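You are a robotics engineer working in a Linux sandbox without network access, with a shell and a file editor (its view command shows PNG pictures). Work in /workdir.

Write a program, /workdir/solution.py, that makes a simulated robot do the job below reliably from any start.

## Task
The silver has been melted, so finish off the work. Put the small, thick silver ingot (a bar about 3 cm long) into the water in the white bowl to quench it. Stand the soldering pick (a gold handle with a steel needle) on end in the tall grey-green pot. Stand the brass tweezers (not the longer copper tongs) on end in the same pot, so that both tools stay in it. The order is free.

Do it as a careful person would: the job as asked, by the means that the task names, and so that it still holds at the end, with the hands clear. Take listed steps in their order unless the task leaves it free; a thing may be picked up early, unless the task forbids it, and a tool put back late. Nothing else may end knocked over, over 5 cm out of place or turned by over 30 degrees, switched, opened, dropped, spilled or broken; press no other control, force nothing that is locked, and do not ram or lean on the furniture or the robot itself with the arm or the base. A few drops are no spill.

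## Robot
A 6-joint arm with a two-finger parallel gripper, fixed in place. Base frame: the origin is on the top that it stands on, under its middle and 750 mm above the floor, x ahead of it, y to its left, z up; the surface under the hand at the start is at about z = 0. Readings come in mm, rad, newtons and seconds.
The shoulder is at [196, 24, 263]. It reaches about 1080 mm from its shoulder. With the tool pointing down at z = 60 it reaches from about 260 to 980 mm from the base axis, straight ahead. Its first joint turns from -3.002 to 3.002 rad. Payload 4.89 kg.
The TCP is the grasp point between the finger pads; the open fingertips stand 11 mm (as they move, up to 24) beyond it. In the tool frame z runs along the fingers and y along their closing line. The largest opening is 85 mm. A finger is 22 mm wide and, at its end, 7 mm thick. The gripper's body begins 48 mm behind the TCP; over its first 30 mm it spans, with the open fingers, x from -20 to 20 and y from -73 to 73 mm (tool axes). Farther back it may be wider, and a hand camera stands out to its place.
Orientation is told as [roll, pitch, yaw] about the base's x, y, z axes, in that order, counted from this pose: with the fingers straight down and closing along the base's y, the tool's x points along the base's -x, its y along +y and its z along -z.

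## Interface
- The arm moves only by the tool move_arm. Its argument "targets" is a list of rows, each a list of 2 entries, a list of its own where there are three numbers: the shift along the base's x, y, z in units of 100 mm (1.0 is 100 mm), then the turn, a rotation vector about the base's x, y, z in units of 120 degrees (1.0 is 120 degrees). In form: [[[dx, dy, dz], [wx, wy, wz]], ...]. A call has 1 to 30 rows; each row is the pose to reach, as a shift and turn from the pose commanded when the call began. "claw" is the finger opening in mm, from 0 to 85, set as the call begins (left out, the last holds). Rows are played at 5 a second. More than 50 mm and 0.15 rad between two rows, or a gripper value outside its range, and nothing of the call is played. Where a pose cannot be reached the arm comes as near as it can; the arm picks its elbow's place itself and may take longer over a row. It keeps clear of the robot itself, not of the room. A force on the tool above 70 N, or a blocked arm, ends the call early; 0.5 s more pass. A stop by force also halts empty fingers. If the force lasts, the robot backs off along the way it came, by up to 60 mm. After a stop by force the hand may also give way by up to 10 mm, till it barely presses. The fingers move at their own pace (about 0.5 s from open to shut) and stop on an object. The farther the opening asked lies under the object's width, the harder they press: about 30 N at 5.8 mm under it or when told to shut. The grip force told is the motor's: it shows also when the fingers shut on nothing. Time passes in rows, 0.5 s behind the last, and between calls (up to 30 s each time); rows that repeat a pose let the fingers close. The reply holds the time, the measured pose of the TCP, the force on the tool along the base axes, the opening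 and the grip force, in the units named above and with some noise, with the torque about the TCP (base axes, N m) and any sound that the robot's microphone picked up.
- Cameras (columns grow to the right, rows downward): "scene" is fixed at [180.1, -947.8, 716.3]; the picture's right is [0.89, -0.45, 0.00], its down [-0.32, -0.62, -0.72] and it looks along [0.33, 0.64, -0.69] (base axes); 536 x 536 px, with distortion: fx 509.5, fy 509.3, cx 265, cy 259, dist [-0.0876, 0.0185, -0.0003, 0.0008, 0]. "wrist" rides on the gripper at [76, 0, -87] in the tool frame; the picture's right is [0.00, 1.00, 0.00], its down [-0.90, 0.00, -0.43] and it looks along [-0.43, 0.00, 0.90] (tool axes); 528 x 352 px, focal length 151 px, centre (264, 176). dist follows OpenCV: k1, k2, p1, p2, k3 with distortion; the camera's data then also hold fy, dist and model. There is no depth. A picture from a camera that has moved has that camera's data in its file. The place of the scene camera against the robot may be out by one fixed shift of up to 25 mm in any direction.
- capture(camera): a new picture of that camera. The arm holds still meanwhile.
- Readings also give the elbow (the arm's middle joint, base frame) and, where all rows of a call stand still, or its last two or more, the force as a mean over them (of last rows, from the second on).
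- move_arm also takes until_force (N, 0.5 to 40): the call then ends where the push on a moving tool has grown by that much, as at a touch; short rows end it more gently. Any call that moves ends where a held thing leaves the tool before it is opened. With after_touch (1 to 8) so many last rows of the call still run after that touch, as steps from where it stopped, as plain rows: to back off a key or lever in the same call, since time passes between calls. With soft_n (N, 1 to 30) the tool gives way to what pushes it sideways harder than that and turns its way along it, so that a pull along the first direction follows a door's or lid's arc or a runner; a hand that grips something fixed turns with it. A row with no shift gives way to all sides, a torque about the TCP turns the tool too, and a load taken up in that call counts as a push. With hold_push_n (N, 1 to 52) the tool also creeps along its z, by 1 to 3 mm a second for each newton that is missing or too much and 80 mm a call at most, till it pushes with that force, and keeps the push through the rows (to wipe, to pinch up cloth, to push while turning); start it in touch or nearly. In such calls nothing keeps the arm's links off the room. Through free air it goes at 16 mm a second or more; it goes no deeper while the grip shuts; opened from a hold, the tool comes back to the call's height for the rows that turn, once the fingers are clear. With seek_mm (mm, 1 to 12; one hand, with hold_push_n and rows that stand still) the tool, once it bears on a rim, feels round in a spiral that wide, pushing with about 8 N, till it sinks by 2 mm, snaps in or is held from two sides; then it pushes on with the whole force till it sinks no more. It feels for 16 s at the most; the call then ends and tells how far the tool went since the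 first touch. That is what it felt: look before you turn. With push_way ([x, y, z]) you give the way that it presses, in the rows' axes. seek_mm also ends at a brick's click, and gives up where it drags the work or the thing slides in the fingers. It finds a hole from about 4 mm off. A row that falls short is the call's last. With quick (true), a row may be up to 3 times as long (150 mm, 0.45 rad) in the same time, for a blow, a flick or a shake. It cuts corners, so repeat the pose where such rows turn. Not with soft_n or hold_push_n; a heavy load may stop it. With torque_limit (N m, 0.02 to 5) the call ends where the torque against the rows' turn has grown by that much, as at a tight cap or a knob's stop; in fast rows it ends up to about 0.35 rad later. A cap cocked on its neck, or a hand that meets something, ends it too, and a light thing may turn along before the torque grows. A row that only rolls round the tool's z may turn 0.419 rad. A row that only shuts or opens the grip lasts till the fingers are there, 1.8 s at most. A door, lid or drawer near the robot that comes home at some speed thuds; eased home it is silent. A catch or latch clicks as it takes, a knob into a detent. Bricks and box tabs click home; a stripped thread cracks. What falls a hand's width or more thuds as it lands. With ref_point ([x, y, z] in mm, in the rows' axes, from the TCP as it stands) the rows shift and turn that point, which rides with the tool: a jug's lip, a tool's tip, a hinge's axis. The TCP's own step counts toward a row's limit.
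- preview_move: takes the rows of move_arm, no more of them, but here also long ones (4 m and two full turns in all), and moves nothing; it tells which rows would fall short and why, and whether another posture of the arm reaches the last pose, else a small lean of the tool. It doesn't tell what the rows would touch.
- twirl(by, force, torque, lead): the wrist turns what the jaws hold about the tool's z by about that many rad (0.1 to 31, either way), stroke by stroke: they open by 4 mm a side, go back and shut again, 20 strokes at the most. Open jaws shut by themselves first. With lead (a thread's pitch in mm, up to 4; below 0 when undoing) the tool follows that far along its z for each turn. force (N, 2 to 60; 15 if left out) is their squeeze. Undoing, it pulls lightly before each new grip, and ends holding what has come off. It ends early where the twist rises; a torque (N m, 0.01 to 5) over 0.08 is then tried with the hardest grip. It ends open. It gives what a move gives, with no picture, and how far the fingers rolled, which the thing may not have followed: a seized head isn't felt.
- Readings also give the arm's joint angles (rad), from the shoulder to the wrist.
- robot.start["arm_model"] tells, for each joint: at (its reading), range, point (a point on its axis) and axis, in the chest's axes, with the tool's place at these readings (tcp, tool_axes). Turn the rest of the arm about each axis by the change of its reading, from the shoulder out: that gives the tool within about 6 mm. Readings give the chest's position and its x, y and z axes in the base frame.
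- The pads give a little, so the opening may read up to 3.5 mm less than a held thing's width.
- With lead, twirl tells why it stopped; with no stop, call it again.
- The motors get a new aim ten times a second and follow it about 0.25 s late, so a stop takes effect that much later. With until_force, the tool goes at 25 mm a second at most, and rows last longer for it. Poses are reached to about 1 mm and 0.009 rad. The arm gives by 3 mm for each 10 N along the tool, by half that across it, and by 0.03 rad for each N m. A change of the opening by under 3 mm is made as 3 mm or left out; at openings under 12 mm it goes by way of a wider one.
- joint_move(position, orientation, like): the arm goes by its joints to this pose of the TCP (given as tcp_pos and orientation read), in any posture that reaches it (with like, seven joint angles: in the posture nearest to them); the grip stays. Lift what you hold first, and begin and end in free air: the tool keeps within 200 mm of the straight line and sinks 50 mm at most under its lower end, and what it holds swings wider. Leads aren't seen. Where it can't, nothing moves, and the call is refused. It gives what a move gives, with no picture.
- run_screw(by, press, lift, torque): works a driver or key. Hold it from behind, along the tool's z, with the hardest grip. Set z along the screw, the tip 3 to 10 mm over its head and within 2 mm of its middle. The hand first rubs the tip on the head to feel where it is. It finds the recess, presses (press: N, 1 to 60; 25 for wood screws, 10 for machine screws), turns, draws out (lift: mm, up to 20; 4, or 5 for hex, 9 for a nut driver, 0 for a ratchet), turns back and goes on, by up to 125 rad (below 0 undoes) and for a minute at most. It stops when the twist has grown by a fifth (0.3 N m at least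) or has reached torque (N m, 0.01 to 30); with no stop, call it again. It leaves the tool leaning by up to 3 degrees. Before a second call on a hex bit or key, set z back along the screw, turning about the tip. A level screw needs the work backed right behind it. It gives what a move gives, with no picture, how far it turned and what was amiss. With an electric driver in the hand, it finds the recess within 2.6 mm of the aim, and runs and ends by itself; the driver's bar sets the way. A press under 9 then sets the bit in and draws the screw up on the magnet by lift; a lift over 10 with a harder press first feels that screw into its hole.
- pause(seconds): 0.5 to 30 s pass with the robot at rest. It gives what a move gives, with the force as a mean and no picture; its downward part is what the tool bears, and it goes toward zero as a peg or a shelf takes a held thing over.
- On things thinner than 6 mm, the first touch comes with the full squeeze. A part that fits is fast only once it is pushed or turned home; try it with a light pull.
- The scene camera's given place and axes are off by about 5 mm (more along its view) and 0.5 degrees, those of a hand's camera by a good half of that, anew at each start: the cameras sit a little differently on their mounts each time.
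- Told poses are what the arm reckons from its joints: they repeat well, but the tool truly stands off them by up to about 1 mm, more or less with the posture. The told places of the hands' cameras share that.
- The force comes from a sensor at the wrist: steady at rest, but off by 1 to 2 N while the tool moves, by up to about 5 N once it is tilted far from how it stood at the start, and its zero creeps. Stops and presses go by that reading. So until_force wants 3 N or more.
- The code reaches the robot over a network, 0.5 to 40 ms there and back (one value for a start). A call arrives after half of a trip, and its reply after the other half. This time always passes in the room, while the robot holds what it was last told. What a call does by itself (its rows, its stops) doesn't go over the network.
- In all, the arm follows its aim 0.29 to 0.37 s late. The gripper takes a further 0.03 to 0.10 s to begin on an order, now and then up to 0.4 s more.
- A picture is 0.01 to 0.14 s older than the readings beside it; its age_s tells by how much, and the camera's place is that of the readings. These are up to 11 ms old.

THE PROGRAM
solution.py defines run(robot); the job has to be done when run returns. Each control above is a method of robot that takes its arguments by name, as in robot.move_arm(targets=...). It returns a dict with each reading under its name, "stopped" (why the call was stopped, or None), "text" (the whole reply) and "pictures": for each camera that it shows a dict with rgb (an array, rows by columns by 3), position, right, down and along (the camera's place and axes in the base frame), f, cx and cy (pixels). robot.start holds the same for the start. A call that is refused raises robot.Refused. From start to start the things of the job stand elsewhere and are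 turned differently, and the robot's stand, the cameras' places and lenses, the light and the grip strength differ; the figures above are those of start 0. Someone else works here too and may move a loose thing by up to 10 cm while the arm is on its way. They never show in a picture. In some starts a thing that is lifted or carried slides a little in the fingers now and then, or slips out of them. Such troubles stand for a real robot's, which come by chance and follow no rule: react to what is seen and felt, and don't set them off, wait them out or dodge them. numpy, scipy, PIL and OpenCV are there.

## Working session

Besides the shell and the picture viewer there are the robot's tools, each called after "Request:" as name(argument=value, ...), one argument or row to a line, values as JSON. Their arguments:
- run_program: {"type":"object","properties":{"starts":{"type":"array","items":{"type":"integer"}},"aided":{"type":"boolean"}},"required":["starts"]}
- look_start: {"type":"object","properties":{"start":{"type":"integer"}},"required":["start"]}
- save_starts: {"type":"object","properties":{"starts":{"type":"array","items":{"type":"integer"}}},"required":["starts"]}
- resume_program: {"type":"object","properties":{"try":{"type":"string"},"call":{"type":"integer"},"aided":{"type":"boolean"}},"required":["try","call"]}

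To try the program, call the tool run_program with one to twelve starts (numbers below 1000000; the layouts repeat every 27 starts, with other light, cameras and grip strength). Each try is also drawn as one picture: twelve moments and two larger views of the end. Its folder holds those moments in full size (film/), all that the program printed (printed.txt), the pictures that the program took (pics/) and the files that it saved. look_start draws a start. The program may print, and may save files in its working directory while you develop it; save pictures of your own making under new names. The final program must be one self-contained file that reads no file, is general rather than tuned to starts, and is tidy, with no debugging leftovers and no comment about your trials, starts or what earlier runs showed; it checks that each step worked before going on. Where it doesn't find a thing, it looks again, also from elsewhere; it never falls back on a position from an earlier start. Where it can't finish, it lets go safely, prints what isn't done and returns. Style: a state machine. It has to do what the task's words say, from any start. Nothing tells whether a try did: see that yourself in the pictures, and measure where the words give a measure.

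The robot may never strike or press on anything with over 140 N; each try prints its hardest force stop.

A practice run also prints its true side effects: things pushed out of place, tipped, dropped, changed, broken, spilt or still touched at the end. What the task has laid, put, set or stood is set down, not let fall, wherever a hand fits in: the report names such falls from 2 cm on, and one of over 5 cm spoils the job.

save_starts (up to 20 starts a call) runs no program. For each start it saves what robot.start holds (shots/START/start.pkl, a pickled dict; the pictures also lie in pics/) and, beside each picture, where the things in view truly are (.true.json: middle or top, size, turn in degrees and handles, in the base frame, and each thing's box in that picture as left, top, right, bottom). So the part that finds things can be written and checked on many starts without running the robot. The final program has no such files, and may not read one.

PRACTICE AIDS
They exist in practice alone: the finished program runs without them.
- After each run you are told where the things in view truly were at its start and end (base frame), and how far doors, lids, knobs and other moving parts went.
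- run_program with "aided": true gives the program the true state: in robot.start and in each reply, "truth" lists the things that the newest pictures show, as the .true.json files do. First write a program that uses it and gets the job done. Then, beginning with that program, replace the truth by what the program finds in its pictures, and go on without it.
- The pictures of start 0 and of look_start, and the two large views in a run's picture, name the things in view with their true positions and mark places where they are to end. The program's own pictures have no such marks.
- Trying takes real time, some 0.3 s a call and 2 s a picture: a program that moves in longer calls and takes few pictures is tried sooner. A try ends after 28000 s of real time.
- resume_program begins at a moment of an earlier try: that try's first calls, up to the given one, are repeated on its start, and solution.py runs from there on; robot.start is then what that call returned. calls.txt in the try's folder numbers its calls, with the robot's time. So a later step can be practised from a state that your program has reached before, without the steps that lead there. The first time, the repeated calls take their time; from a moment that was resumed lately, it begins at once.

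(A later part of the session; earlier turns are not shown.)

Request:
run_program(
  starts=[17,18,19,20],
  aided=true,
)

```text
start 17: the program ran to its end; ended at 136 s after 101 calls; force stops 0; side effects: silver ingot was let fall 4 cm into its place; picture: runs/007_start17/film.png
truly, at the start (base frame, mm): silver ingot middle [430.0, -640.0, 26.0], turned 0.0 degrees; quench bowl middle [556.0, -580.0, 23.0], turned -58.0 degrees; soldering pick middle [273.0, -516.0, 4.0], turned 133.0 degrees; brush pot middle [325.0, -388.0, 43.0], turned -20.0 degrees; brass tweezers middle [229.0, -510.0, 5.0], turned 136.0 degrees; butane can middle [650.0, -180.0, 83.0], turned 0.0 degrees; torch igniter button middle [525.0, -365.0, 147.0], slid to -0.0 (shut 0.0, open 5.0); torch gas knob middle [550.0, -365.0, 125.0], turned to 0.0 degrees (shut 0.0, open 120.0); lilac case lid middle [353.0, -222.0, 72.0], turned to -0.0 degrees (shut 0.0, open 105.0); butane blowtorch middle [509.0, -365.0, 72.0], turned 0.0 degrees; ring cone middle [750.0, -200.0, 39.0], turned 0.0 degrees; lilac case middle [353.0, -222.0, 34.0], turned 0.0 degrees; wide silver ring middle [630.0, -390.0, 10.0], turned 0.0 degrees
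truly, at the end (base frame, mm): silver ingot middle [364.0, -562.0, 6.0], turned -132.0 degrees; quench bowl middle [556.0, -580.0, 23.0], turned -58.0 degrees; soldering pick middle [292.0, -562.0, 4.0], turned 122.0 degrees; brush pot middle [325.0, -388.0, 43.0], turned -20.0 degrees; brass tweezers middle [232.0, -507.0, 5.0], turned 132.0 degrees; torch igniter button middle [525.0, -365.0, 147.0], slid to -0.0 (shut 0.0, open 5.0); third hand swivel middle [179.0, -340.0, 68.0], turned to 0.0 degrees (shut -80.0, open 80.0); lilac case lid middle [353.0, -222.0, 72.0], turned to -0.0 degrees (shut 0.0, open 105.0); silver star plate middle [335.0, -480.0, 0.0], turned 0.0 degrees; silver star plate middle [274.0, -464.0, 0.0], turned 0.0 degrees; silver star plate middle [306.0, -486.0, 0.0], turned 0.0 degrees; third hand arm middle [149.0, -360.0, 69.0], turned to 0.0 degrees (shut -25.0, open 50.0); thin silver offcut middle [364.0, -503.0, 0.0], turned 0.0 degrees; butane blowtorch middle [509.0, -365.0, 72.0], turned 0.0 degrees; third hand stand middle [178.0, -340.0, 31.0], turned 0.0 degrees; brass tweezers arm middle [229.0, -504.0, 1.0], turned to 0.0 degrees (shut 0.0, open 4.0)
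truly, parts that move: torch igniter button slides from 0 (shut) to 5 (open) mm: -0 at the start, -0 to -0 on the way, -0 at the end; torch gas knob turns from 0 (shut) to 120 (open) degrees: 0 at the start, 0 to 0 on the way, 0 at the end; lilac case lid turns from 0 (shut) to 105 (open) degrees: -0 at the start, -0 to -0 on the way, -0 at the end; fourth silver bezel strip bend turns from 0 (shut) to 80 (open) degrees: 0 at the start, -0.4 to 0 on the way, -0.4 at the end; brass tweezers arm turns from 0 (shut) to 4 (open) degrees: -0 at the start, -0 to 3.6 on the way, 0 at the end; third silver bezel strip bend turns from 0 (shut) to 80 (open) degrees: 0 at the start, 0 to 2.3 on the way, 2.3 at the end; third hand swivel turns from -80 (shut) to 80 (open) degrees: 0 at the start, 0 to 0 on the way, 0 at the end; third hand arm turns from -25 (shut) to 50 (open) degrees: 0 at the start, 0 to 0 on the way, 0 at the end

start 18: the program ran to its end; ended at 137 s after 97 calls; force stops 0; side effects: ingot was dropped, not set down; silver ingot was let fall 8 cm into its place; picture: runs/007_start18/film.png
truly, at the start (base frame, mm): silver ingot middle [480.0, -640.0, 26.0], turned 0.0 degrees; quench bowl middle [562.0, -534.0, 23.0], turned 17.0 degrees; soldering pick middle [323.0, -516.0, 4.0], turned 133.0 degrees; brush pot middle [324.0, -352.0, 43.0], turned -94.0 degrees; brass tweezers middle [279.0, -510.0, 5.0], turned 136.0 degrees; soldering block middle [44.0, -542.0, 36.0], turned 21.0 degrees; third hand jaw middle [161.0, -370.0, 76.0], turned to -0.0 degrees (shut 0.0, open 10.0); soldering board middle [35.0, -499.0, 22.0], turned 0.0 degrees; third hand arm middle [199.0, -360.0, 69.0], turned to 0.0 degrees (shut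 -25.0, open 50.0); clear pot middle [-43.0, -618.0, 39.0], turned 0.0 degrees; long silver offcut middle [269.0, -570.0, 0.0], turned 0.0 degrees; wire rack middle [23.0, -507.0, 7.0], turned 0.0 degrees; short silver offcut middle [272.0, -556.0, 0.0], turned 0.0 degrees; brass tweezers arm middle [273.0, -511.0, 5.0], turned to -0.0 degrees (shut 0.0, open 4.0); third hand swivel middle [229.0, -340.0, 68.0], turned to 0.0 degrees (shut -80.0, open 80.0); steel stake middle [-85.0, -612.0, 55.0], turned 0.0 degrees
truly, at the end (base frame, mm): silver ingot middle [437.0, -550.0, 7.0], turned 43.0 degrees; quench bowl middle [562.0, -534.0, 23.0], turned 17.0 degrees; soldering pick middle [391.0, -624.0, 4.0], turned -73.0 degrees; brush pot middle [324.0, -352.0, 43.0], turned -94.0 degrees; brass tweezers middle [439.0, -389.0, 5.0], turned 85.0 degrees; third hand swivel middle [229.0, -340.0, 68.0], turned to 0.0 degrees (shut -80.0, open 80.0); lilac case lid middle [403.0, -222.0, 72.0], turned to -0.0 degrees (shut 0.0, open 105.0); third hand arm middle [199.0, -360.0, 69.0], turned to 0.0 degrees (shut -25.0, open 50.0); steel heat shield middle [255.0, -239.0, 35.0], turned 0.0 degrees; third hand jaw middle [161.0, -370.0, 76.0], turned to -0.0 degrees (shut 0.0, open 10.0); third hand stand middle [228.0, -340.0, 31.0], turned 0.0 degrees; lilac case middle [403.0, -222.0, 34.0], turned 0.0 degrees; brass tweezers arm middle [435.0, -384.0, 5.0], turned to -0.0 degrees (shut 0.0, open 4.0); silver star plate middle [324.0, -464.0, 0.0], turned 0.0 degrees; torch igniter button middle [575.0, -365.0, 147.0], slid to -0.0 (shut 0.0, open 5.0); silver star plate middle [356.0, -486.0, 0.0], turned 0.0 degrees
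truly, parts that move: third hand jaw turns from 0 (shut) to 10 (open) degrees: -0 at the start, -0 to -0 on the way, -0 at the end; third hand arm turns from -25 (shut) to 50 (open) degrees: 0 at the start, 0 to 0 on the way, 0 at the end; brass tweezers arm turns from 0 (shut) to 4 (open) degrees: -0 at the start, -0 to 3.6 on the way, -0 at the end; third hand swivel turns from -80 (shut) to 80 (open) degrees: 0 at the start, 0 to 0 on the way, 0 at the end; torch igniter button slides from 0 (shut) to 5 (open) mm: -0 at the start, -0 to -0 on the way, -0 at the end; third silver bezel strip bend turns from 0 (shut) to 80 (open) degrees: 0 at the start, 0 to 0 on the way, 0 at the end; torch gas knob turns from 0 (shut) to 120 (open) degrees: 0 at the start, 0 to 0 on the way, 0 at the end; second silver bezel strip bend turns from 0 (shut) to 80 (open) degrees: 0 at the start, 0 to 0 on the way, 0 at the end

start 19: the program crashed; ended at 6 s after 7 calls; force stops 0; side effects: none; picture: runs/007_start19/film.png
truly, at the start (base frame, mm): silver ingot middle [580.0, -640.0, 26.0], turned 0.0 degrees; quench bowl middle [705.0, -549.0, 23.0], turned 97.0 degrees; soldering pick middle [423.0, -516.0, 4.0], turned 133.0 degrees; brush pot middle [554.0, -363.0, 43.0], turned -91.0 degrees; brass tweezers middle [379.0, -510.0, 5.0], turned 136.0 degrees; lilac case lid middle [503.0, -222.0, 72.0], turned to -0.0 degrees (shut 0.0, open 105.0); lilac case middle [503.0, -222.0, 34.0], turned 0.0 degrees; steel heat shield middle [355.0, -239.0, 35.0], turned 0.0 degrees; butane can middle [800.0, -180.0, 83.0], turned 0.0 degrees; torch igniter button middle [675.0, -365.0, 147.0], slid to -0.0 (shut 0.0, open 5.0); torch gas knob middle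 [700.0, -365.0, 125.0], turned to 0.0 degrees (shut 0.0, open 120.0); third hand swivel middle [329.0, -340.0, 68.0], turned to 0.0 degrees (shut -80.0, open 80.0); butane blowtorch middle [659.0, -365.0, 72.0], turned 0.0 degrees
truly, at the end (base frame, mm): silver ingot middle [580.0, -640.0, 26.0], turned 0.0 degrees; quench bowl middle [705.0, -549.0, 23.0], turned 97.0 degrees; soldering pick middle [423.0, -516.0, 4.0], turned 133.0 degrees; brush pot middle [554.0, -363.0, 43.0], turned -91.0 degrees; brass tweezers middle [379.0, -510.0, 5.0], turned 136.0 degrees; torch igniter button middle [675.0, -365.0, 147.0], slid to -0.0 (shut 0.0, open 5.0); torch gas knob middle [700.0, -365.0, 125.0], turned to 0.0 degrees (shut 0.0, open 120.0); butane blowtorch middle [659.0, -365.0, 72.0], turned 0.0 degrees; thin silver offcut middle [514.0, -503.0, 0.0], turned 0.0 degrees; silver star plate middle [485.0, -480.0, 0.0], turned 0.0 degrees; charcoal block middle [580.0, -640.0, 10.0], turned 0.0 degrees; silver star plate middle [456.0, -486.0, 0.0], turned 0.0 degrees; fourth silver bezel strip bend middle [459.0, -592.0, 2.0], turned to 0.0 degrees (shut 0.0, open 80.0); silver star plate middle [424.0, -464.0, 0.0], turned 0.0 degrees; third silver bezel strip bend middle [446.0, -598.0, 1.0], turned to 0.0 degrees (shut 0.0, open 80.0); narrow silver ring middle [780.0, -435.0, 7.0], turned 0.0 degrees
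truly, parts that move: lilac case lid turns from 0 (shut) to 105 (open) degrees: -0 at the start, -0 to -0 on the way, -0 at the end; torch igniter button slides from 0 (shut) to 5 (open) mm: -0 at the start, -0 to -0 on the way, -0 at the end; torch gas knob turns from 0 (shut) to 120 (open) degrees: 0 at the start, 0 to 0 on the way, 0 at the end; third hand swivel turns from -80 (shut) to 80 (open) degrees: 0 at the start, 0 to 0 on the way, 0 at the end; fourth silver bezel strip bend turns from 0 (shut) to 80 (open) degrees: 0 at the start, 0 to 0 on the way, 0 at the end; third silver bezel strip bend turns from 0 (shut) to 80 (open) degrees: 0 at the start, 0 to 0 on the way, 0 at the end
Traceback (most recent call last):
  File "solution.py", line 295, in run
    scan(r.C('silver ingot')+rng.normal(0,15,3),300,'si'); ingot_views()
    ~~~~^^^^^^^^^^^^^^^^^^^^^^^^^^^^^^^^^^^^^^^^^^^^^^^^^
  File "solution.py", line 259, in scan
    go(p,claw=85); r.snap(a,tag+'0')
    ~~^^^^^^^^^^^
  File "solution.py", line 250, in go
    w=a.chain.reachable(pose)
  File "solution.py", line 175, in reachable
    middle = self.home_yaw + self.home[-1] + wrap(self.bearing(pose.place) - self.bearing(self.tcp))
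                                                               ^^^^^^^^^^
AttributeError: 'NoneType' object has no attribute 'place'

start 20: the program ran to its end; ended at 136 s after 96 calls; force stops 0; side effects: silver ingot was let fall 3 cm into its place; picture: runs/007_start20/film.png
truly, at the start (base frame, mm): silver ingot middle [430.0, -640.0, 26.0], turned 0.0 degrees; quench bowl middle [559.0, -559.0, 23.0], turned 87.0 degrees; soldering pick middle [273.0, -516.0, 4.0], turned 133.0 degrees; brush pot middle [556.0, -450.0, 43.0], turned 15.0 degrees; brass tweezers middle [229.0, -510.0, 5.0], turned 136.0 degrees; torch igniter button middle [525.0, -365.0, 147.0], slid to -0.0 (shut 0.0, open 5.0); torch gas knob middle [550.0, -365.0, 125.0], turned to 0.0 degrees (shut 0.0, open 120.0); lilac case lid middle [353.0, -222.0, 72.0], turned to -0.0 degrees (shut 0.0, open 105.0); butane blowtorch middle [509.0, -365.0, 72.0], turned 0.0 degrees; lilac case middle [353.0, -222.0, 34.0], turned 0.0 degrees; butane can middle [650.0, -180.0, 83.0], turned 0.0 degrees; steel heat shield middle [205.0, -239.0, 35.0], turned 0.0 degrees; wide silver ring middle [630.0, -390.0, 10.0], turned 0.0 degrees; third hand swivel middle [179.0, -340.0, 68.0], turned to 0.0 degrees (shut -80.0, open 80.0); narrow silver ring middle [630.0, -435.0, 7.0], turned 0.0 degrees; silver star plate middle [335.0, -480.0, 0.0], turned 0.0 degrees
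truly, at the end (base frame, mm): silver ingot middle [412.0, -452.0, 6.0], turned 154.0 degrees; quench bowl middle [559.0, -559.0, 23.0], turned 87.0 degrees; soldering pick middle [413.0, -526.0, 4.0], turned -125.0 degrees; brush pot middle [556.0, -450.0, 43.0], turned 15.0 degrees; brass tweezers middle [263.0, -388.0, 5.0], turned 133.0 degrees; torch igniter button middle [525.0, -365.0, 147.0], slid to -0.0 (shut 0.0, open 5.0); torch gas knob middle [550.0, -365.0, 125.0], turned to 0.0 degrees (shut 0.0, open 120.0); butane blowtorch middle [509.0, -365.0, 72.0], turned 0.0 degrees; narrow silver ring middle [630.0, -435.0, 7.0], turned 0.0 degrees; wide silver ring middle [630.0, -390.0, 10.0], turned 0.0 degrees; blackened silver ring middle [662.0, -440.0, 8.0], turned 0.0 degrees; felt tray middle [680.0, -410.0, 6.0], turned 0.0 degrees; silver sheet middle [720.0, -436.0, 5.0], turned 6.0 degrees; silver disc middle [725.0, -387.0, 5.0], turned 0.0 degrees; thin silver offcut middle [364.0, -503.0, 0.0], turned 0.0 degrees; charcoal block middle [430.0, -640.0, 10.0], turned 0.0 degrees
truly, parts that move: torch igniter button slides from 0 (shut) to 5 (open) mm: -0 at the start, -0 to -0 on the way, -0 at the end; torch gas knob turns from 0 (shut) to 120 (open) degrees: 0 at the start, 0 to 0 on the way, 0 at the end; lilac case lid turns from 0 (shut) to 105 (open) degrees: -0 at the start, -0 to -0 on the way, -0 at the end; third hand swivel turns from -80 (shut) to 80 (open) degrees: 0 at the start, 0 to 0 on the way, 0 at the end; fourth silver bezel strip bend turns from 0 (shut) to 80 (open) degrees: 0 at the start, 0 to 0 on the way, 0 at the end; third silver bezel strip bend turns from 0 (shut) to 80 (open) degrees: 0 at the start, 0 to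 0 on the way, 0 at the end; second silver bezel strip bend turns from 0 (shut) to 80 (open) degrees: 0 at the start, 0 to 0 on the way, 0 at the end; first silver bezel strip bend turns from 0 (shut) to 80 (open) degrees: 0 at the start, 0 to 0 on the way, 0 at the end
```

```bash
cd /workdir; ls; ls src tmp runs; cat src/a_head.py src/b_arm.py
```

```text
pics
runs
shots
solution.py
src
start0
tmp
runs:
003_start0
004_start0
005_start1
005_start2
005_start3
005_start4
005_start5
005_start6
006_start10
006_start11
006_start12
006_start13
006_start14
006_start15
006_start16
006_start7
006_start8
006_start9
007_start17
007_start18
007_start19
007_start20

src:
a_head.py
b_arm.py
collect.py
dev.py

tmp:
a.png
aided1.py
b.png
base.py
m0.png
m1.png
m2.png
m3.png
m4.png
mont.py
pm.py
t1.py
t2.py
vis.py
wm.py
"""Quench the silver ingot, and stand the soldering pick and the brass tweezers in the pot.

A state machine drives the job. Things are found by their size, shape and colour in pictures
that are laid onto level planes; a height map from wrist-camera stereo keeps the hand clear of
everything else. Lengths are in mm, angles in rad, places in the base frame.
"""
import math
from dataclasses import dataclass, replace

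import cv2
import numpy as np
from scipy import ndimage, optimize
from scipy.spatial.transform import Rotation

rad = math.radians
UP = np.array([0.0, 0.0, 1.0])


# ---------------------------------------------------------------- geometry and the arm

CAMERA = np.array([76.0, 0.0, -87.0])       # the wrist camera, in the tool frame
FINGER_HALF_WIDTH = 11.0


def wrap(angle):
    return (angle + math.pi) % (2 * math.pi) - math.pi


def heading(angle):
    return np.array([math.cos(angle), math.sin(angle), 0.0])


def spot(xy, z=0.0):
    return np.array([xy[0], xy[1], z], float)


def apart(a, b):
    """Level distance between two places."""
    return math.hypot(a[0] - b[0], a[1] - b[1])


def rotation(vector):
    return cv2.Rodrigues(np.asarray(vector, float))[0]


def rotation_vector(matrix):
    return Rotation.from_matrix(matrix).as_rotvec()


def tool_axes(yaw, pitch):
    """Axes (columns) of a tool with a level closing line; pitch > 0 raises the camera's side."""
    return rotation(UP * yaw) @ rotation([0.0, pitch, 0.0]) @ np.diag([-1.0, 1.0, -1.0])


@dataclass(frozen=True)
class Pose:
    place: np.ndarray
    yaw: float
    pitch: float

    @staticmethod
    def putting(point, target, yaw, pitch):
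        """The pose that puts a point of the tool frame at target."""
        return Pose(np.asarray(target, float) - tool_axes(yaw, pitch) @ point, yaw, pitch)

    @property
    def axes(self):
        return tool_axes(self.yaw, self.pitch)

    def to_base(self, points):
        return self.place + np.asarray(points) @ self.axes.T

    def to_tool(self, points):
        return (np.asarray(points) - self.place) @ self.axes

    def shifted(self, by):
        return replace(self, place=self.place + by)

    def at_height(self, z):
        return replace(self, place=spot(self.place, z))

    def way_to(self, other, step, turn):
        """Evenly spaced poses up to other, at most step (mm) and turn (rad) apart."""
        shift, yaw, pitch = other.place - self.place, other.yaw - self.yaw, other.pitch - self.pitch
        count = max(1, math.ceil(max(np.linalg.norm(shift) / step, math.hypot(yaw, pitch) / turn)))
        return [Pose(self.place + shift * s, self.yaw + yaw * s, self.pitch + pitch * s)
                for s in np.arange(1, count + 1) / count]


def fingertip(opening):
    """How far the fingertips stand beyond the TCP: they swing on links 57 mm long."""
    return 24.0 - 57.0 + math.sqrt(57.0 ** 2 - (opening / 2 - 5.0) ** 2)


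def hand_parts(opening):
    """The hand as lofted boxes: each part is a list of (x0, x1, y0, y1, z) in the tool frame."""
    gap, tip, knuckle = opening / 2, fingertip(opening), 63.0 + 0.12 * opening
    parts = [[(-20, 20, -20, 20, -52), (-28, 28, -42, 42, -85), (-38, 38, -38, 38, -100)]]
    for side in (-1, 1):
        finger = [(-11, 11, gap, gap + 7, tip), (-11, 11, gap, gap + 12, tip - 40)]
        linkage = [(-17, 17, gap, gap + 24, tip - 44),
                   (-19, 19, 0.25 * gap + 4, knuckle, -62 - 0.12 * opening),
                   (-19, 19, 4, knuckle - 4, -90)]
        parts += [[(x0, x1, side * y0, side * y1, z) for x0, x1, y0, y1, z in part]
                  for part in (finger, linkage)]
    return parts


BEHIND_CAMERA = [[(-38, 38, -38, 38, -100), (-38, 38, -38, 38, -200)],      # body
                 [(-57, -36, -16, 16, -84), (-57, -36, -16, 16, -130)],     # plug
                 [(66, 98, -15, 15, -84), (62, 98, -15, 15, -122)]]         # camera


def hand_points(opening):
    """Points on the skin of the hand, some 8 mm apart, in the tool frame."""
    points = []
    for part in hand_parts(opening) + BEHIND_CAMERA:
        for near, far in zip(part, part[1:]):
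            for x0, x1, y0, y1, z in np.linspace(near, far, int(abs(far[4] - near[4]) / 8) + 2):
                points += [(x, y, z) for x in np.linspace(x0, x1, int(abs(x1 - x0) / 8) + 2)
                           for y in (y0, y1)]
                points += [(x, y, z) for y in np.linspace(y0, y1, int(abs(y1 - y0) / 8) + 2)
                           for x in (x0, x1)]
    return np.array(points)


class Chain:
    """The arm's joints: tells whether, and in what posture, it reaches a pose."""

    def __init__(self, start):
        model = start["arm_model"]
        origin, chest = np.array(start["chest position"]), np.array(start["chest axes"])
        self.used = [i for i, axis in enumerate(model["axis"]) if np.linalg.norm(axis) > 0.5]
        self.home = np.array(model["at"])[self.used]
        self.low, self.high = np.array(model["range"])[self.used].T
        self.points = origin + np.array(model["point"])[self.used] @ chest
        self.axes = np.array(model["axis"])[self.used] @ chest
        self.axes /= np.linalg.norm(self.axes, axis=1, keepdims=True)
        self.tcp = origin + np.array(model["tcp"]) @ chest
        self.tool = (np.array(model["tool_axes"]) @ chest).T
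        self.home_yaw = math.atan2(-self.tool[0, 1], self.tool[1, 1])

    def forward(self, angles):
        """The joints' points and axes, the TCP and the tool's axes."""
        turn, shift, points, axes = np.eye(3), np.zeros(3), [], []
        for point, axis, angle in zip(self.points, self.axes, angles - self.home):
            points.append(turn @ point + shift)
            axes.append(turn @ axis)
            turn = turn @ rotation(axis * angle)
            shift = points[-1] - turn @ point
        return np.array(points), np.array(axes), turn @ self.tcp + shift, turn @ self.tool

    def bearing(self, place):
        return math.atan2(place[1] - self.points[0][1], place[0] - self.points[0][0])

    def solve(self, pose):
        """Joint angles for a pose, or None. The last joint follows the yaw without wrapping."""
        swing = wrap(self.bearing(pose.place) - self.bearing(self.tcp))
        angles, goal = self.home.copy(), pose.axes
        angles[0] += swing
        angles[-1] += swing - (pose.yaw - self.home_yaw)
        for _ in range(30):
            points, axes, tcp, tool = self.forward(angles)
            error = np.r_[pose.place - tcp, 300 * cv2.Rodrigues(goal @ tool.T)[0].ravel()]
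            if np.abs(error).max() < 1.0:
                margin = np.minimum(angles - self.low, self.high - angles)
                return angles if margin[:-1].min() > 0.25 and margin[-1] > 0.04 else None
            jacobian = np.vstack([np.cross(axes, tcp - points).T, 300 * axes.T])
            change = np.linalg.solve(jacobian.T @ jacobian + 100 * np.eye(6), jacobian.T @ error)
            angles += change / max(1.0, np.abs(change).max() / 0.35)
        return None

    def reachable(self, pose):
        """The same pose with its yaw wound so that the arm reaches it, or None."""
        middle = self.home_yaw + self.home[-1] + wrap(self.bearing(pose.place) - self.bearing(self.tcp))
        nearest = wrap(pose.yaw - middle)
        windings = [nearest] + ([nearest - math.copysign(2 * math.pi, nearest)] if abs(nearest) > 2.4 else [])
        for winding in windings:
            wound = replace(pose, yaw=middle + winding)
            if self.solve(wound) is not None:
                return wound
        return None


class Arm:
    """Moves the tool between poses, and keeps the pose last commanded and the last readings."""

    def __init__(self, robot):
        self.robot = robot
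        self.chain = Chain(robot.start)
        self.reading = robot.start
        self.pose = Pose(np.zeros(3), self.chain.home_yaw, 0.0)
        self.adopt_reading()

    @property
    def opening(self):
        return self.reading["opening"]

    def adopt_reading(self):
        axes = Rotation.from_euler("xyz", self.reading["orientation"]).as_matrix() @ tool_axes(0.0, 0.0)
        yaw = self.pose.yaw + wrap(math.atan2(-axes[0, 1], axes[1, 1]) - self.pose.yaw)
        self.pose = Pose(np.array(self.reading["tcp_pos"], float), yaw, math.atan2(axes[2, 0], -axes[2, 2]))
        self.commanded_axes = axes

    def play(self, poses, **options):
        """Runs through the poses. Returns False if a touch or a limit ended the move early."""
        for first in range(0, len(poses), 20):
            part = poses[first:first + 20]
            rows = [[((pose.place - self.pose.place) / 100).tolist(),
                     (rotation_vector(pose.axes @ self.commanded_axes.T) / rad(120)).tolist()]
                    for pose in part]
            self.reading = self.robot.move_arm(targets=rows, **options)
            if self.reading["stopped"] or "out of reach" in self.reading["text"]:
                self.adopt_reading()
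                return False
            self.pose, self.commanded_axes = part[-1], part[-1].axes
        return True

    def move(self, *poses, step=40.0, **options):
        rows = []
        for start, end in zip((self.pose,) + poses, poses):
            rows += start.way_to(end, step, 0.13)
        return self.play(rows, **options)

    def feel(self, *poses, step=2.0, force=4.0):
        """Moves slowly. Returns True if the tool touched something on the way."""
        return not self.move(*poses, step=step, until_force=force)

    def grip(self, opening):
        self.play([self.pose] * 4, claw=opening)
```

```bash
cd /workdir; cat src/dev.py src/collect.py; cat tmp/vis.py tmp/pm.py tmp/wm.py
```

```text
import pickle, time
def log(*a):
    open('log.txt','a').write(' '.join(str(np.round(x,2) if isinstance(x,(float,np.ndarray)) else x) for x in a)+'\n')
class Rec:
    def __init__(s,robot): s.r=robot; s.n=0; s.truth={}; s.note(robot.start)
    def note(s,rep):
        for t in rep.get('truth',[]): s.truth[t['name']]=t
    def snap(s,arm,tag,cam='wrist'):
        rep=s.r.capture(camera=cam); s.note(rep); d=dict(rep)
        d.update(tool_p=np.array(arm.reading['tcp_pos']),tool_R=Rotation.from_euler('xyz',arm.reading['orientation']).as_matrix()@tool_axes(0,0),opening=arm.opening,t=arm.reading['t'],known=dict(s.truth))
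        pickle.dump(d,open(f'c{s.n:02d}_{cam}_{tag}.pkl','wb')); s.n+=1
        return rep
    def C(s,n): return np.array(s.truth[n]['centre'],float)
rng=np.random.default_rng(int(time.time()*1000)%100000)
NAMES=['silver ingot','quench bowl','soldering pick','brush pot','brass tweezers']
def run(robot):
    a=Arm(robot); r=Rec(robot); x0=r.C('silver ingot')[0]-480
    def go(pose,z=215,**k):
        w=a.chain.reachable(pose)
        if w is None: log('unreachable',pose); return False
        z=max(z,w.place[2])
        ok=a.move(a.pose.at_height(max(z,a.pose.place[2])) if a.pose.place[2]<z else a.pose,w.at_height(z),w,**k)
        if not ok: log('short',a.reading['text'])
        return ok
    def scan(xy,h,tag):
        yaw=a.pose.yaw if rng.random()<0.5 else rng.uniform(-3.5,1)
        p=a.chain.reachable(Pose.putting(CAMERA,spot(xy,h),yaw,rad(8))) or a.chain.reachable(Pose.putting(CAMERA,spot(xy,h),-1.3,rad(8)))
        go(p,claw=85); r.snap(a,tag+'0')
        a.move(p.shifted(p.axes[:,1]*45)); r.snap(a,tag+'1')
        a.move(p.shifted(heading(p.yaw)*-45)); r.snap(a,tag+'2')
    def near_tall(p,d):
        return apart(p,r.C('brush pot'))<d or apart(p,(575+x0,-365))<d+20
    def tool_views(name,sgn,back):
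        t=r.truth[name]; c=r.C(name)
        if c[2]>8 or c[2]<0: return
        for s in (1,-1):
            d=heading(rad(t['yaw'])+rng.normal(0,.04))*sgn*s; g=c-d*back+rng.normal(0,2,3)*[1,1,0]
            p=Pose.putting(np.array([-11,0,24.]),spot(g,40),math.atan2(d[1],d[0])+math.pi,rad(rng.choice([35,35,20,0])))
            if near_tall(p.to_base([0,0,-70]),125): p=p.shifted(UP*70)
            if apart(p.place,(575+x0,-365))<170: continue
            if go(p,claw=20): r.snap(a,'pre_'+name.split()[1])
    def ingot_views():
        c=r.C('silver ingot')
        if c[2]<0 or apart(c,(575+x0,-365))<150: return
        p=Pose(c+rng.normal(0,3,3)*[1,1,0]+UP*100,rad(r.truth['silver ingot']['yaw'])+rng.normal(0,.08)+math.pi*rng.integers(2),0)
        if go(p,claw=26):
            r.snap(a,'ipre0')
            if not near_tall(c,100): a.move(a.pose.shifted(-UP*45)); r.snap(a,'ipre1')
    def scatter(name):
        t=r.truth[name]; c=r.C(name)
        if near_tall(c,100): return
        g=c+heading(rad(t['yaw']))*{'silver ingot':0,'soldering pick':-20,'brass tweezers':-40}[name]
        z=c[2]+20.5 if name=='silver ingot' else 25.2
        if not go(Pose(spot(g,z+30),rad(t['yaw']),0),claw=22): return
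        a.move(a.pose.at_height(z),step=10); a.grip(0); log(name,a.opening)
        for _ in range(500):
            q=np.array([rng.uniform(310,640)+x0,rng.uniform(-620,-370)])
            if not near_tall(q,120) and apart(q,r.C('quench bowl'))>(70 if name=='silver ingot' else 110) and apart(q,(480+x0,-640))>60 and all(apart(q,r.C(n))>50 for n in NAMES): break
        else: q=c
        go(Pose(spot(q,z+rng.uniform(10,90)),rng.uniform(-3,3),rad(rng.uniform(-15,15)))); a.grip(40); a.move(a.pose.at_height(215)); r.snap(a,'dropped'); log(q,r.truth[name])
    mid=np.mean([r.C(n) for n in NAMES],axis=0)
    scan(mid+rng.normal(0,50,3),380,'high'); r.snap(a,'high','scene')
    for rnd in range(2):
        scan(r.C('silver ingot')+rng.normal(0,15,3),300,'si'); ingot_views()
        scan(r.C('brass tweezers')+rng.normal(0,15,3),300,'st'); tool_views('brass tweezers',1,50); tool_views('soldering pick',-1,22)
        scan(r.C('brush pot' if rnd else 'quench bowl')+rng.normal(0,15,3),300,'sp')
        if rnd==0:
            for n in ('silver ingot','soldering pick','brass tweezers'): scatter(n)
            scan(mid+rng.normal(0,50,3),380,'high'); r.snap(a,'high','scene')
import pickle,cv2,numpy as np,glob,json
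def project(c,P):
    d=np.asarray(P,float)-c['position']; z=d@c['along']; zz=np.where(z>1,z,np.nan)
    x=d@c['right']/zz; y=d@c['down']/zz
    if 'dist' in c:
        k1,k2,p1,p2,k3=c['dist']; r=x*x+y*y; g=1+k1*r+k2*r*r+k3*r**3
        x,y=x*g+2*p1*x*y+p2*(r+2*x*x),y*g+p1*(r+2*y*y)+2*p2*x*y
    return np.stack([c['cx']+c['f']*x,c['cy']+c.get('fy',c['f'])*y],-1)
def ortho(c,ctr,yaw,w,h,res,z):
    u=(np.arange(int(w/res))-(int(w/res)-1)/2)*res; v=-(np.arange(int(h/res))-(int(h/res)-1)/2)*res
    U,V=np.meshgrid(u,v); ca,sa=np.cos(yaw),np.sin(yaw)
    P=np.stack([ctr[0]+U*ca-V*sa,ctr[1]+U*sa+V*ca,np.full_like(U,z)],-1)
    q=np.nan_to_num(project(c,P),nan=-9).astype(np.float32)
    return cv2.remap(c['rgb'],q[...,0],q[...,1],cv2.INTER_CUBIC)
def load(f):
    d=pickle.load(open(f,'rb')); c=list(d['pictures'].values())[0]; c['rep']=d; return c
import sys,glob,cv2,numpy as np,pickle
out=sys.argv[1]; sc=float(sys.argv[2]); cols=int(sys.argv[3]); fs=sys.argv[4:]
ims=[]
for f in fs:
    d=pickle.load(open(f,'rb')); im=list(d['pictures'].values())[0]['rgb'][:,:,::-1].copy(); im=cv2.resize(im,None,fx=sc,fy=sc,interpolation=cv2.INTER_CUBIC if sc>1 else cv2.INTER_AREA)
    cv2.putText(im,f.split('/')[1].split('_')[-1]+' '+f.split('/')[-1][:-4].replace('_wrist',''),(5,18),0,0.55,(0,255,255),1); ims.append(im)
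H=max(i.shape[0] for i in ims); W=max(i.shape[1] for i in ims)
ims=[cv2.copyMakeBorder(i,0,H-i.shape[0],0,W-i.shape[1],0) for i in ims]
while len(ims)%cols: ims.append(np.zeros_like(ims[0]))
cv2.imwrite(out,np.vstack([np.hstack(ims[i:i+cols]) for i in range(0,len(ims),cols)]))
import sys,glob,cv2,numpy as np
out=sys.argv[1]; sc=float(sys.argv[2]); cols=int(sys.argv[3]); fs=sys.argv[4:]
ims=[]
for f in fs:
    im=cv2.imread(f); im=cv2.resize(im,None,fx=sc,fy=sc,interpolation=cv2.INTER_CUBIC)
    cv2.putText(im,f.split('/')[-1][:12] if len(f.split('/'))<3 else f.split('/')[1][:16]+' '+f.split('/')[-1][:3],(5,18),0,0.6,(0,255,255),1); ims.append(im)
H=max(i.shape[0] for i in ims); W=max(i.shape[1] for i in ims)
ims=[cv2.copyMakeBorder(i,0,H-i.shape[0],0,W-i.shape[1],0) for i in ims]
while len(ims)%cols: ims.append(np.zeros_like(ims[0]))
cv2.imwrite(out,np.vstack([np.hstack(ims[i:i+cols]) for i in range(0,len(ims),cols)]))
```

```bash
cd /workdir; cat tmp/base.py tmp/aided1.py
```

```text
import math, pickle, time
import numpy as np
from scipy.spatial.transform import Rotation as Rot
rad=math.radians
R0=np.diag([-1.,1.,-1.]); UP=np.array([0,0,1.])
def frame(yaw,pitch): return Rot.from_euler('yz',[pitch,yaw]).as_matrix()@R0
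def wrap(a): return (a+math.pi)%(2*math.pi)-math.pi
def heading(a): return np.array([math.cos(a),math.sin(a),0.])
def tip(opening): return 24-13*(opening/85)**2.2
class Arm:
    def __init__(s,robot):
        s.r=robot; s.n=0; s.take(robot.start); s.yaw=robot.start['orientation'][2]; s.sync(); s.truth={}
        s.note(robot.start)
    def note(s,rep):
        for t in rep.get('truth',[]): s.truth[t['name']]=t
    def take(s,rep):
        s.rep=rep
        s.mp=np.array(rep['tcp_pos'],float); s.mR=Rot.from_euler('xyz',rep['orientation']).as_matrix()@R0
        return rep
    def sync(s):
        s.p=s.mp.copy(); s.R=s.mR.copy()
        s.yaw+=wrap(math.atan2(-s.R[0,1],s.R[1,1])-s.yaw); s.pitch=math.atan2(s.R[2,0],-s.R[2,2])
    def unwrap(s,yaw,p):
        q1=math.atan2(p[1],p[0]-60)-0.25
        return q1+wrap(yaw-q1)
    def go(s,p,yaw=None,pitch=None,step=40,astep=0.13,hold=0,**kw):
        p=np.array(p,float); yaw=s.yaw if yaw is None else s.unwrap(yaw,p); pitch=s.pitch if pitch is None else pitch
        p0,y0,t0=s.p.copy(),s.yaw,s.pitch
        n=max(1,math.ceil(max(np.linalg.norm(p-p0)/step,math.hypot(yaw-y0,pitch-t0)/astep)))
        W=[(p0+(p-p0)*k/n,y0+(yaw-y0)*k/n,t0+(pitch-t0)*k/n) for k in range(1,n+1)]; W+=[W[-1]]*hold
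        while W:
            part,W=W[:20],W[20:]
            rows=[[((a-s.p)/100).tolist(),(Rot.from_matrix(frame(b,c)@s.R.T).as_rotvec()/rad(120)).tolist()] for a,b,c in part]
            rep=s.take(s.r.move_arm(targets=rows,**kw))
            s.p,s.yaw,s.pitch=part[-1]; s.R=frame(s.yaw,s.pitch)
            if rep['stopped'] or 'out of reach' in rep['text']:
                print('STOP',rep['text']); s.sync(); break
        return rep
    def snap(s,cam='wrist',tag=''):
        rep=s.r.capture(camera=cam); s.note(rep)
        d=dict(rep); d['tool_p']=s.mp; d['tool_R']=s.mR; d['opening']=s.rep['opening']; d['t']=s.rep['t']
        pickle.dump(d,open(f'c{s.n:02d}_{cam}_{tag}.pkl','wb')); s.n+=1
        return rep
    def say(s,tag):
        r=s.rep; print(tag,r['t'],r['tcp_pos'],r['orientation'],'F',r['ft_force'],'M',r['moment'],'op',r['opening'],r['gripper_force'],r['joint angles'])
import math, pickle, time
import numpy as np
from scipy.spatial.transform import Rotation as Rot
rad=math.radians
def print(*a,**k):
    open('log.txt','a').write(' '.join(map(str,a))+'\n')
R0=np.diag([-1.,1.,-1.]); UP=np.array([0,0,1.])
def frame(yaw,pitch): return Rot.from_euler('yz',[pitch,yaw]).as_matrix()@R0
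def wrap(a): return (a+math.pi)%(2*math.pi)-math.pi
def heading(a): return np.array([math.cos(a),math.sin(a),0.])
def tip(opening): return 24-13*(opening/85)**2.2
class Arm:
    def __init__(s,robot):
        s.r=robot; s.n=0; s.take(robot.start); s.yaw=robot.start['orientation'][2]; s.sync(); s.truth={}
        s.note(robot.start)
    def note(s,rep):
        for t in rep.get('truth',[]): s.truth[t['name']]=t
    def take(s,rep):
        s.rep=rep
        s.mp=np.array(rep['tcp_pos'],float); s.mR=Rot.from_euler('xyz',rep['orientation']).as_matrix()@R0
        return rep
    def sync(s):
        s.p=s.mp.copy(); s.R=s.mR.copy()
        s.yaw+=wrap(math.atan2(-s.R[0,1],s.R[1,1])-s.yaw); s.pitch=math.atan2(s.R[2,0],-s.R[2,2])
    def unwrap(s,yaw,p):
        q1=math.atan2(p[1],p[0]-60)-0.25
        return q1+wrap(yaw-q1)
    def go(s,p,yaw=None,pitch=None,step=40,astep=0.13,hold=0,**kw):
        p=np.array(p,float); yaw=s.yaw if yaw is None else s.unwrap(yaw,p); pitch=s.pitch if pitch is None else pitch
        p0,y0,t0=s.p.copy(),s.yaw,s.pitch
        n=max(1,math.ceil(max(np.linalg.norm(p-p0)/step,math.hypot(yaw-y0,pitch-t0)/astep)))
        W=[(p0+(p-p0)*k/n,y0+(yaw-y0)*k/n,t0+(pitch-t0)*k/n) for k in range(1,n+1)]; W+=[W[-1]]*hold
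        while W:
            part,W=W[:20],W[20:]
            rows=[[((a-s.p)/100).tolist(),(Rot.from_matrix(frame(b,c)@s.R.T).as_rotvec()/rad(120)).tolist()] for a,b,c in part]
            rep=s.take(s.r.move_arm(targets=rows,**kw))
            extra=[l for l in rep['text'].split('\n') if not l.startswith(('t:','tcp_pos','orientation','ft_force','moment','opening','gripper_force','joint','elbow','chest')) and 'as was asked' not in l]
            if extra: print('EXTRA',rep['t'],extra,rep['stopped'],list(rep))
            s.p,s.yaw,s.pitch=part[-1]; s.R=frame(s.yaw,s.pitch)
            if rep['stopped'] or 'out of reach' in rep['text']:
                print('STOP',[l for l in rep['text'].split('\n') if l.startswith(('out of','stopped','sound','heard','joint angles'))] if 'as was asked' not in rep['text'] else '',end=' '); s.sync(); break
        return rep
    def snap(s,cam='wrist',tag=''):
        rep=s.r.capture(camera=cam); s.note(rep)
        d=dict(rep); d['tool_p']=s.mp; d['tool_R']=s.mR; d['opening']=s.rep['opening']; d['t']=s.rep['t']
        pickle.dump(d,open(f'c{s.n:02d}_{cam}_{tag}.pkl','wb')); s.n+=1
        return rep
    def say(s,tag):
        r=s.rep; print(tag,r['t'],r['tcp_pos'],r['orientation'],'F',r['ft_force'],'M',r['moment'],'op',r['opening'],r['gripper_force'],r['joint angles'])
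rng=np.random.default_rng(int(time.time()*1000)%100000)
NAMES=['silver ingot','quench bowl','soldering pick','brush pot','brass tweezers']
last={}
def snap(a,tag,cam='wrist'):
    rep=a.snap(cam,tag)
    for t in rep['truth']:
        n=t['name']
        if n in NAMES or n=='charcoal block':
            cur=(t['centre'],t.get('yaw'),t.get('tilt'))
            if n in last and (np.linalg.norm(np.subtract(cur[0],last[n][0]))>1.9):
                loc=a.mR.T@(np.array(cur[0])-a.mp)
                print(f"  {tag} t={a.rep['t']} op={a.rep['opening']} {n}: {cur} inhand {np.round(loc)}")
            last[n]=cur
    return rep
def C(a,n): return np.array(a.truth[n]['centre'],float)
def look(a,xy,h,yaw,tag,pitch=rad(25.5),**kw):
    R=frame(yaw,pitch); a.go(np.array([xy[0],xy[1],h])-R@np.array([76,0,-87.]),yaw,pitch,**kw); return snap(a,tag)
def tool(a,name,sgn,back,reach,off):
    for attempt in range(3):
        A=rad(35)
        a.go([a.p[0],a.p[1],max(a.p[2],210)])
        for k in range(4):
            t=a.truth[name]; c=C(a,name); d=heading(rad(t['yaw']))*sgn
            g=c-d*back; yaw=math.atan2(d[1],d[0])+math.pi
            R=frame(yaw,A); corner=np.array([-11.,0,24.])
            p=np.array([g[0],g[1],0])-R@corner
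            if k==0:
                a.go([p[0],p[1],210],yaw,A,claw=20)
                look(a,c+rng.normal(0,10,3),230,yaw+rng.normal(0,.05),'near')
            a.go(p+[0,0,40],yaw,A); snap(a,'pre')
            if np.linalg.norm(C(a,name)-c)<3: break
        a.go(p+[0,0,8])
        a.go(p+[0,0,-5],step=2,until_force=4)
        a.go(a.p+[0,0,1.0],hold=1)
        a.go(a.p,claw=0,hold=4); snap(a,'shut'); print(name,'shut',a.rep['opening'],a.rep['gripper_force'],a.rep['tcp_pos'])
        low=a.mR.T@(np.array([g[0],g[1],c[2]])+d*reach-a.mp)
        a.go(a.p+[0,0,30],step=10); snap(a,'lift')
        a.go([a.p[0],a.p[1],200]); snap(a,'up')
        if a.rep['opening']<1: print('LOST',a.rep['text'][-200:]); look(a,c,300,a.yaw,'lost'); snap(a,'lost','scene'); continue
        for k in range(3):
            pot=C(a,'brush pot'); lam=rad(12)
            torch=np.array([a.x0+95,-365,0]); v=torch-pot; az=math.atan2(v[1],v[0]); az=min(az,rad(75))
            yaw=az; pitch=A-math.pi/2+lam; R=frame(yaw,pitch); h=heading(az); ax=UP*math.cos(lam)+h*math.sin(lam)
            foot=np.array([pot[0],pot[1],4])-h*8+np.cross(UP,h)*off
            a.go(foot+ax*125-R@low,yaw,pitch); snap(a,'over')
            if np.linalg.norm(C(a,'brush pot')-pot)<3: break
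        if a.rep['opening']<1: print('LOST',a.rep['text'][-200:]); look(a,(c+pot)/2,330,a.yaw,'lost'); snap(a,'lost','scene'); continue
        a.go(foot+ax*95-R@low,step=20); snap(a,'mouth')
        a.go(foot+ax*25-R@low,step=10,until_force=4)
        if not a.rep['stopped']: a.go(foot-ax*25-R@low,step=3,until_force=3.5)
        print('low end',np.round(a.mp+a.mR@low),a.rep['opening']); snap(a,'floor')
        a.go(a.p+ax*1.0,hold=1)
        a.go(a.p,claw=30,hold=5)
        a.go(a.p-a.R[:,2]*60,step=20); snap(a,'away')
        a.go([a.p[0],a.p[1],230],pitch=rad(25))
        look(a,pot-h*20,310,yaw,'top'); look(a,pot+np.cross(UP,h)*70,310,yaw,'side')
        return
def run(robot):
    a=Arm(robot); a.x0=C(a,'silver ingot')[0]
    for n in NAMES: last[n]=(a.truth[n]['centre'],0,0)
    a.go(a.p,claw=0)
    mid=np.mean([C(a,n) for n in NAMES],axis=0)
    y=rng.uniform(-2.5,0.5)
    for k,o in enumerate([(-110,0),(0,90),(110,0),(0,-90)]):
        look(a,mid[:2]+o,350,y,'survey',claw=85 if k==0 else 85)
    snap(a,'survey','scene')
    for attempt in range(3):
        ing=C(a,'silver ingot')
        look(a,ing+rng.normal(0,12,3),260,rng.uniform(-1.5,0),'ing')
        for k in range(3):
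            ing=C(a,'silver ingot'); yaw=rad(a.truth['silver ingot']['yaw'])
            a.go([ing[0],ing[1],120],yaw,0,claw=24); a.go([ing[0],ing[1],ing[2]+55]); snap(a,'ipre')
            if np.linalg.norm(C(a,'silver ingot')-ing)<3: break
        a.go(ing+[0,0,20.5],step=15); a.go(a.p,claw=0,hold=4); snap(a,'ishut')
        a.go([ing[0],ing[1],120],step=20); snap(a,'ilift')
        for k in range(3):
            bowl=C(a,'quench bowl')
            a.go([bowl[0],bowl[1],120]); snap(a,'iover')
            if np.linalg.norm(C(a,'quench bowl')-bowl)<3: break
        if a.rep['opening']<1: print('LOST',a.rep['text'][-200:]); a.go(a.p+[0,0,80]); look(a,(ing+bowl)/2,300,a.yaw,'lost'); snap(a,'lost','scene'); continue
        a.go([bowl[0],bowl[1],50],step=15)
        a.go([bowl[0],bowl[1],20],step=2,until_force=3.5); snap(a,'ifloor')
        a.go(a.p+[0,0,1],hold=1); a.go(a.p,claw=26,hold=3)
        a.go([bowl[0],bowl[1],110],step=15); snap(a,'idone'); a.go(a.p+[0,0,90]); look(a,bowl,280,a.yaw,'bowl')
        break
    tool(a,'brass tweezers',1,50,117,8)
    tool(a,'soldering pick',-1,22,105,-10)
    snap(a,'end','scene')
```

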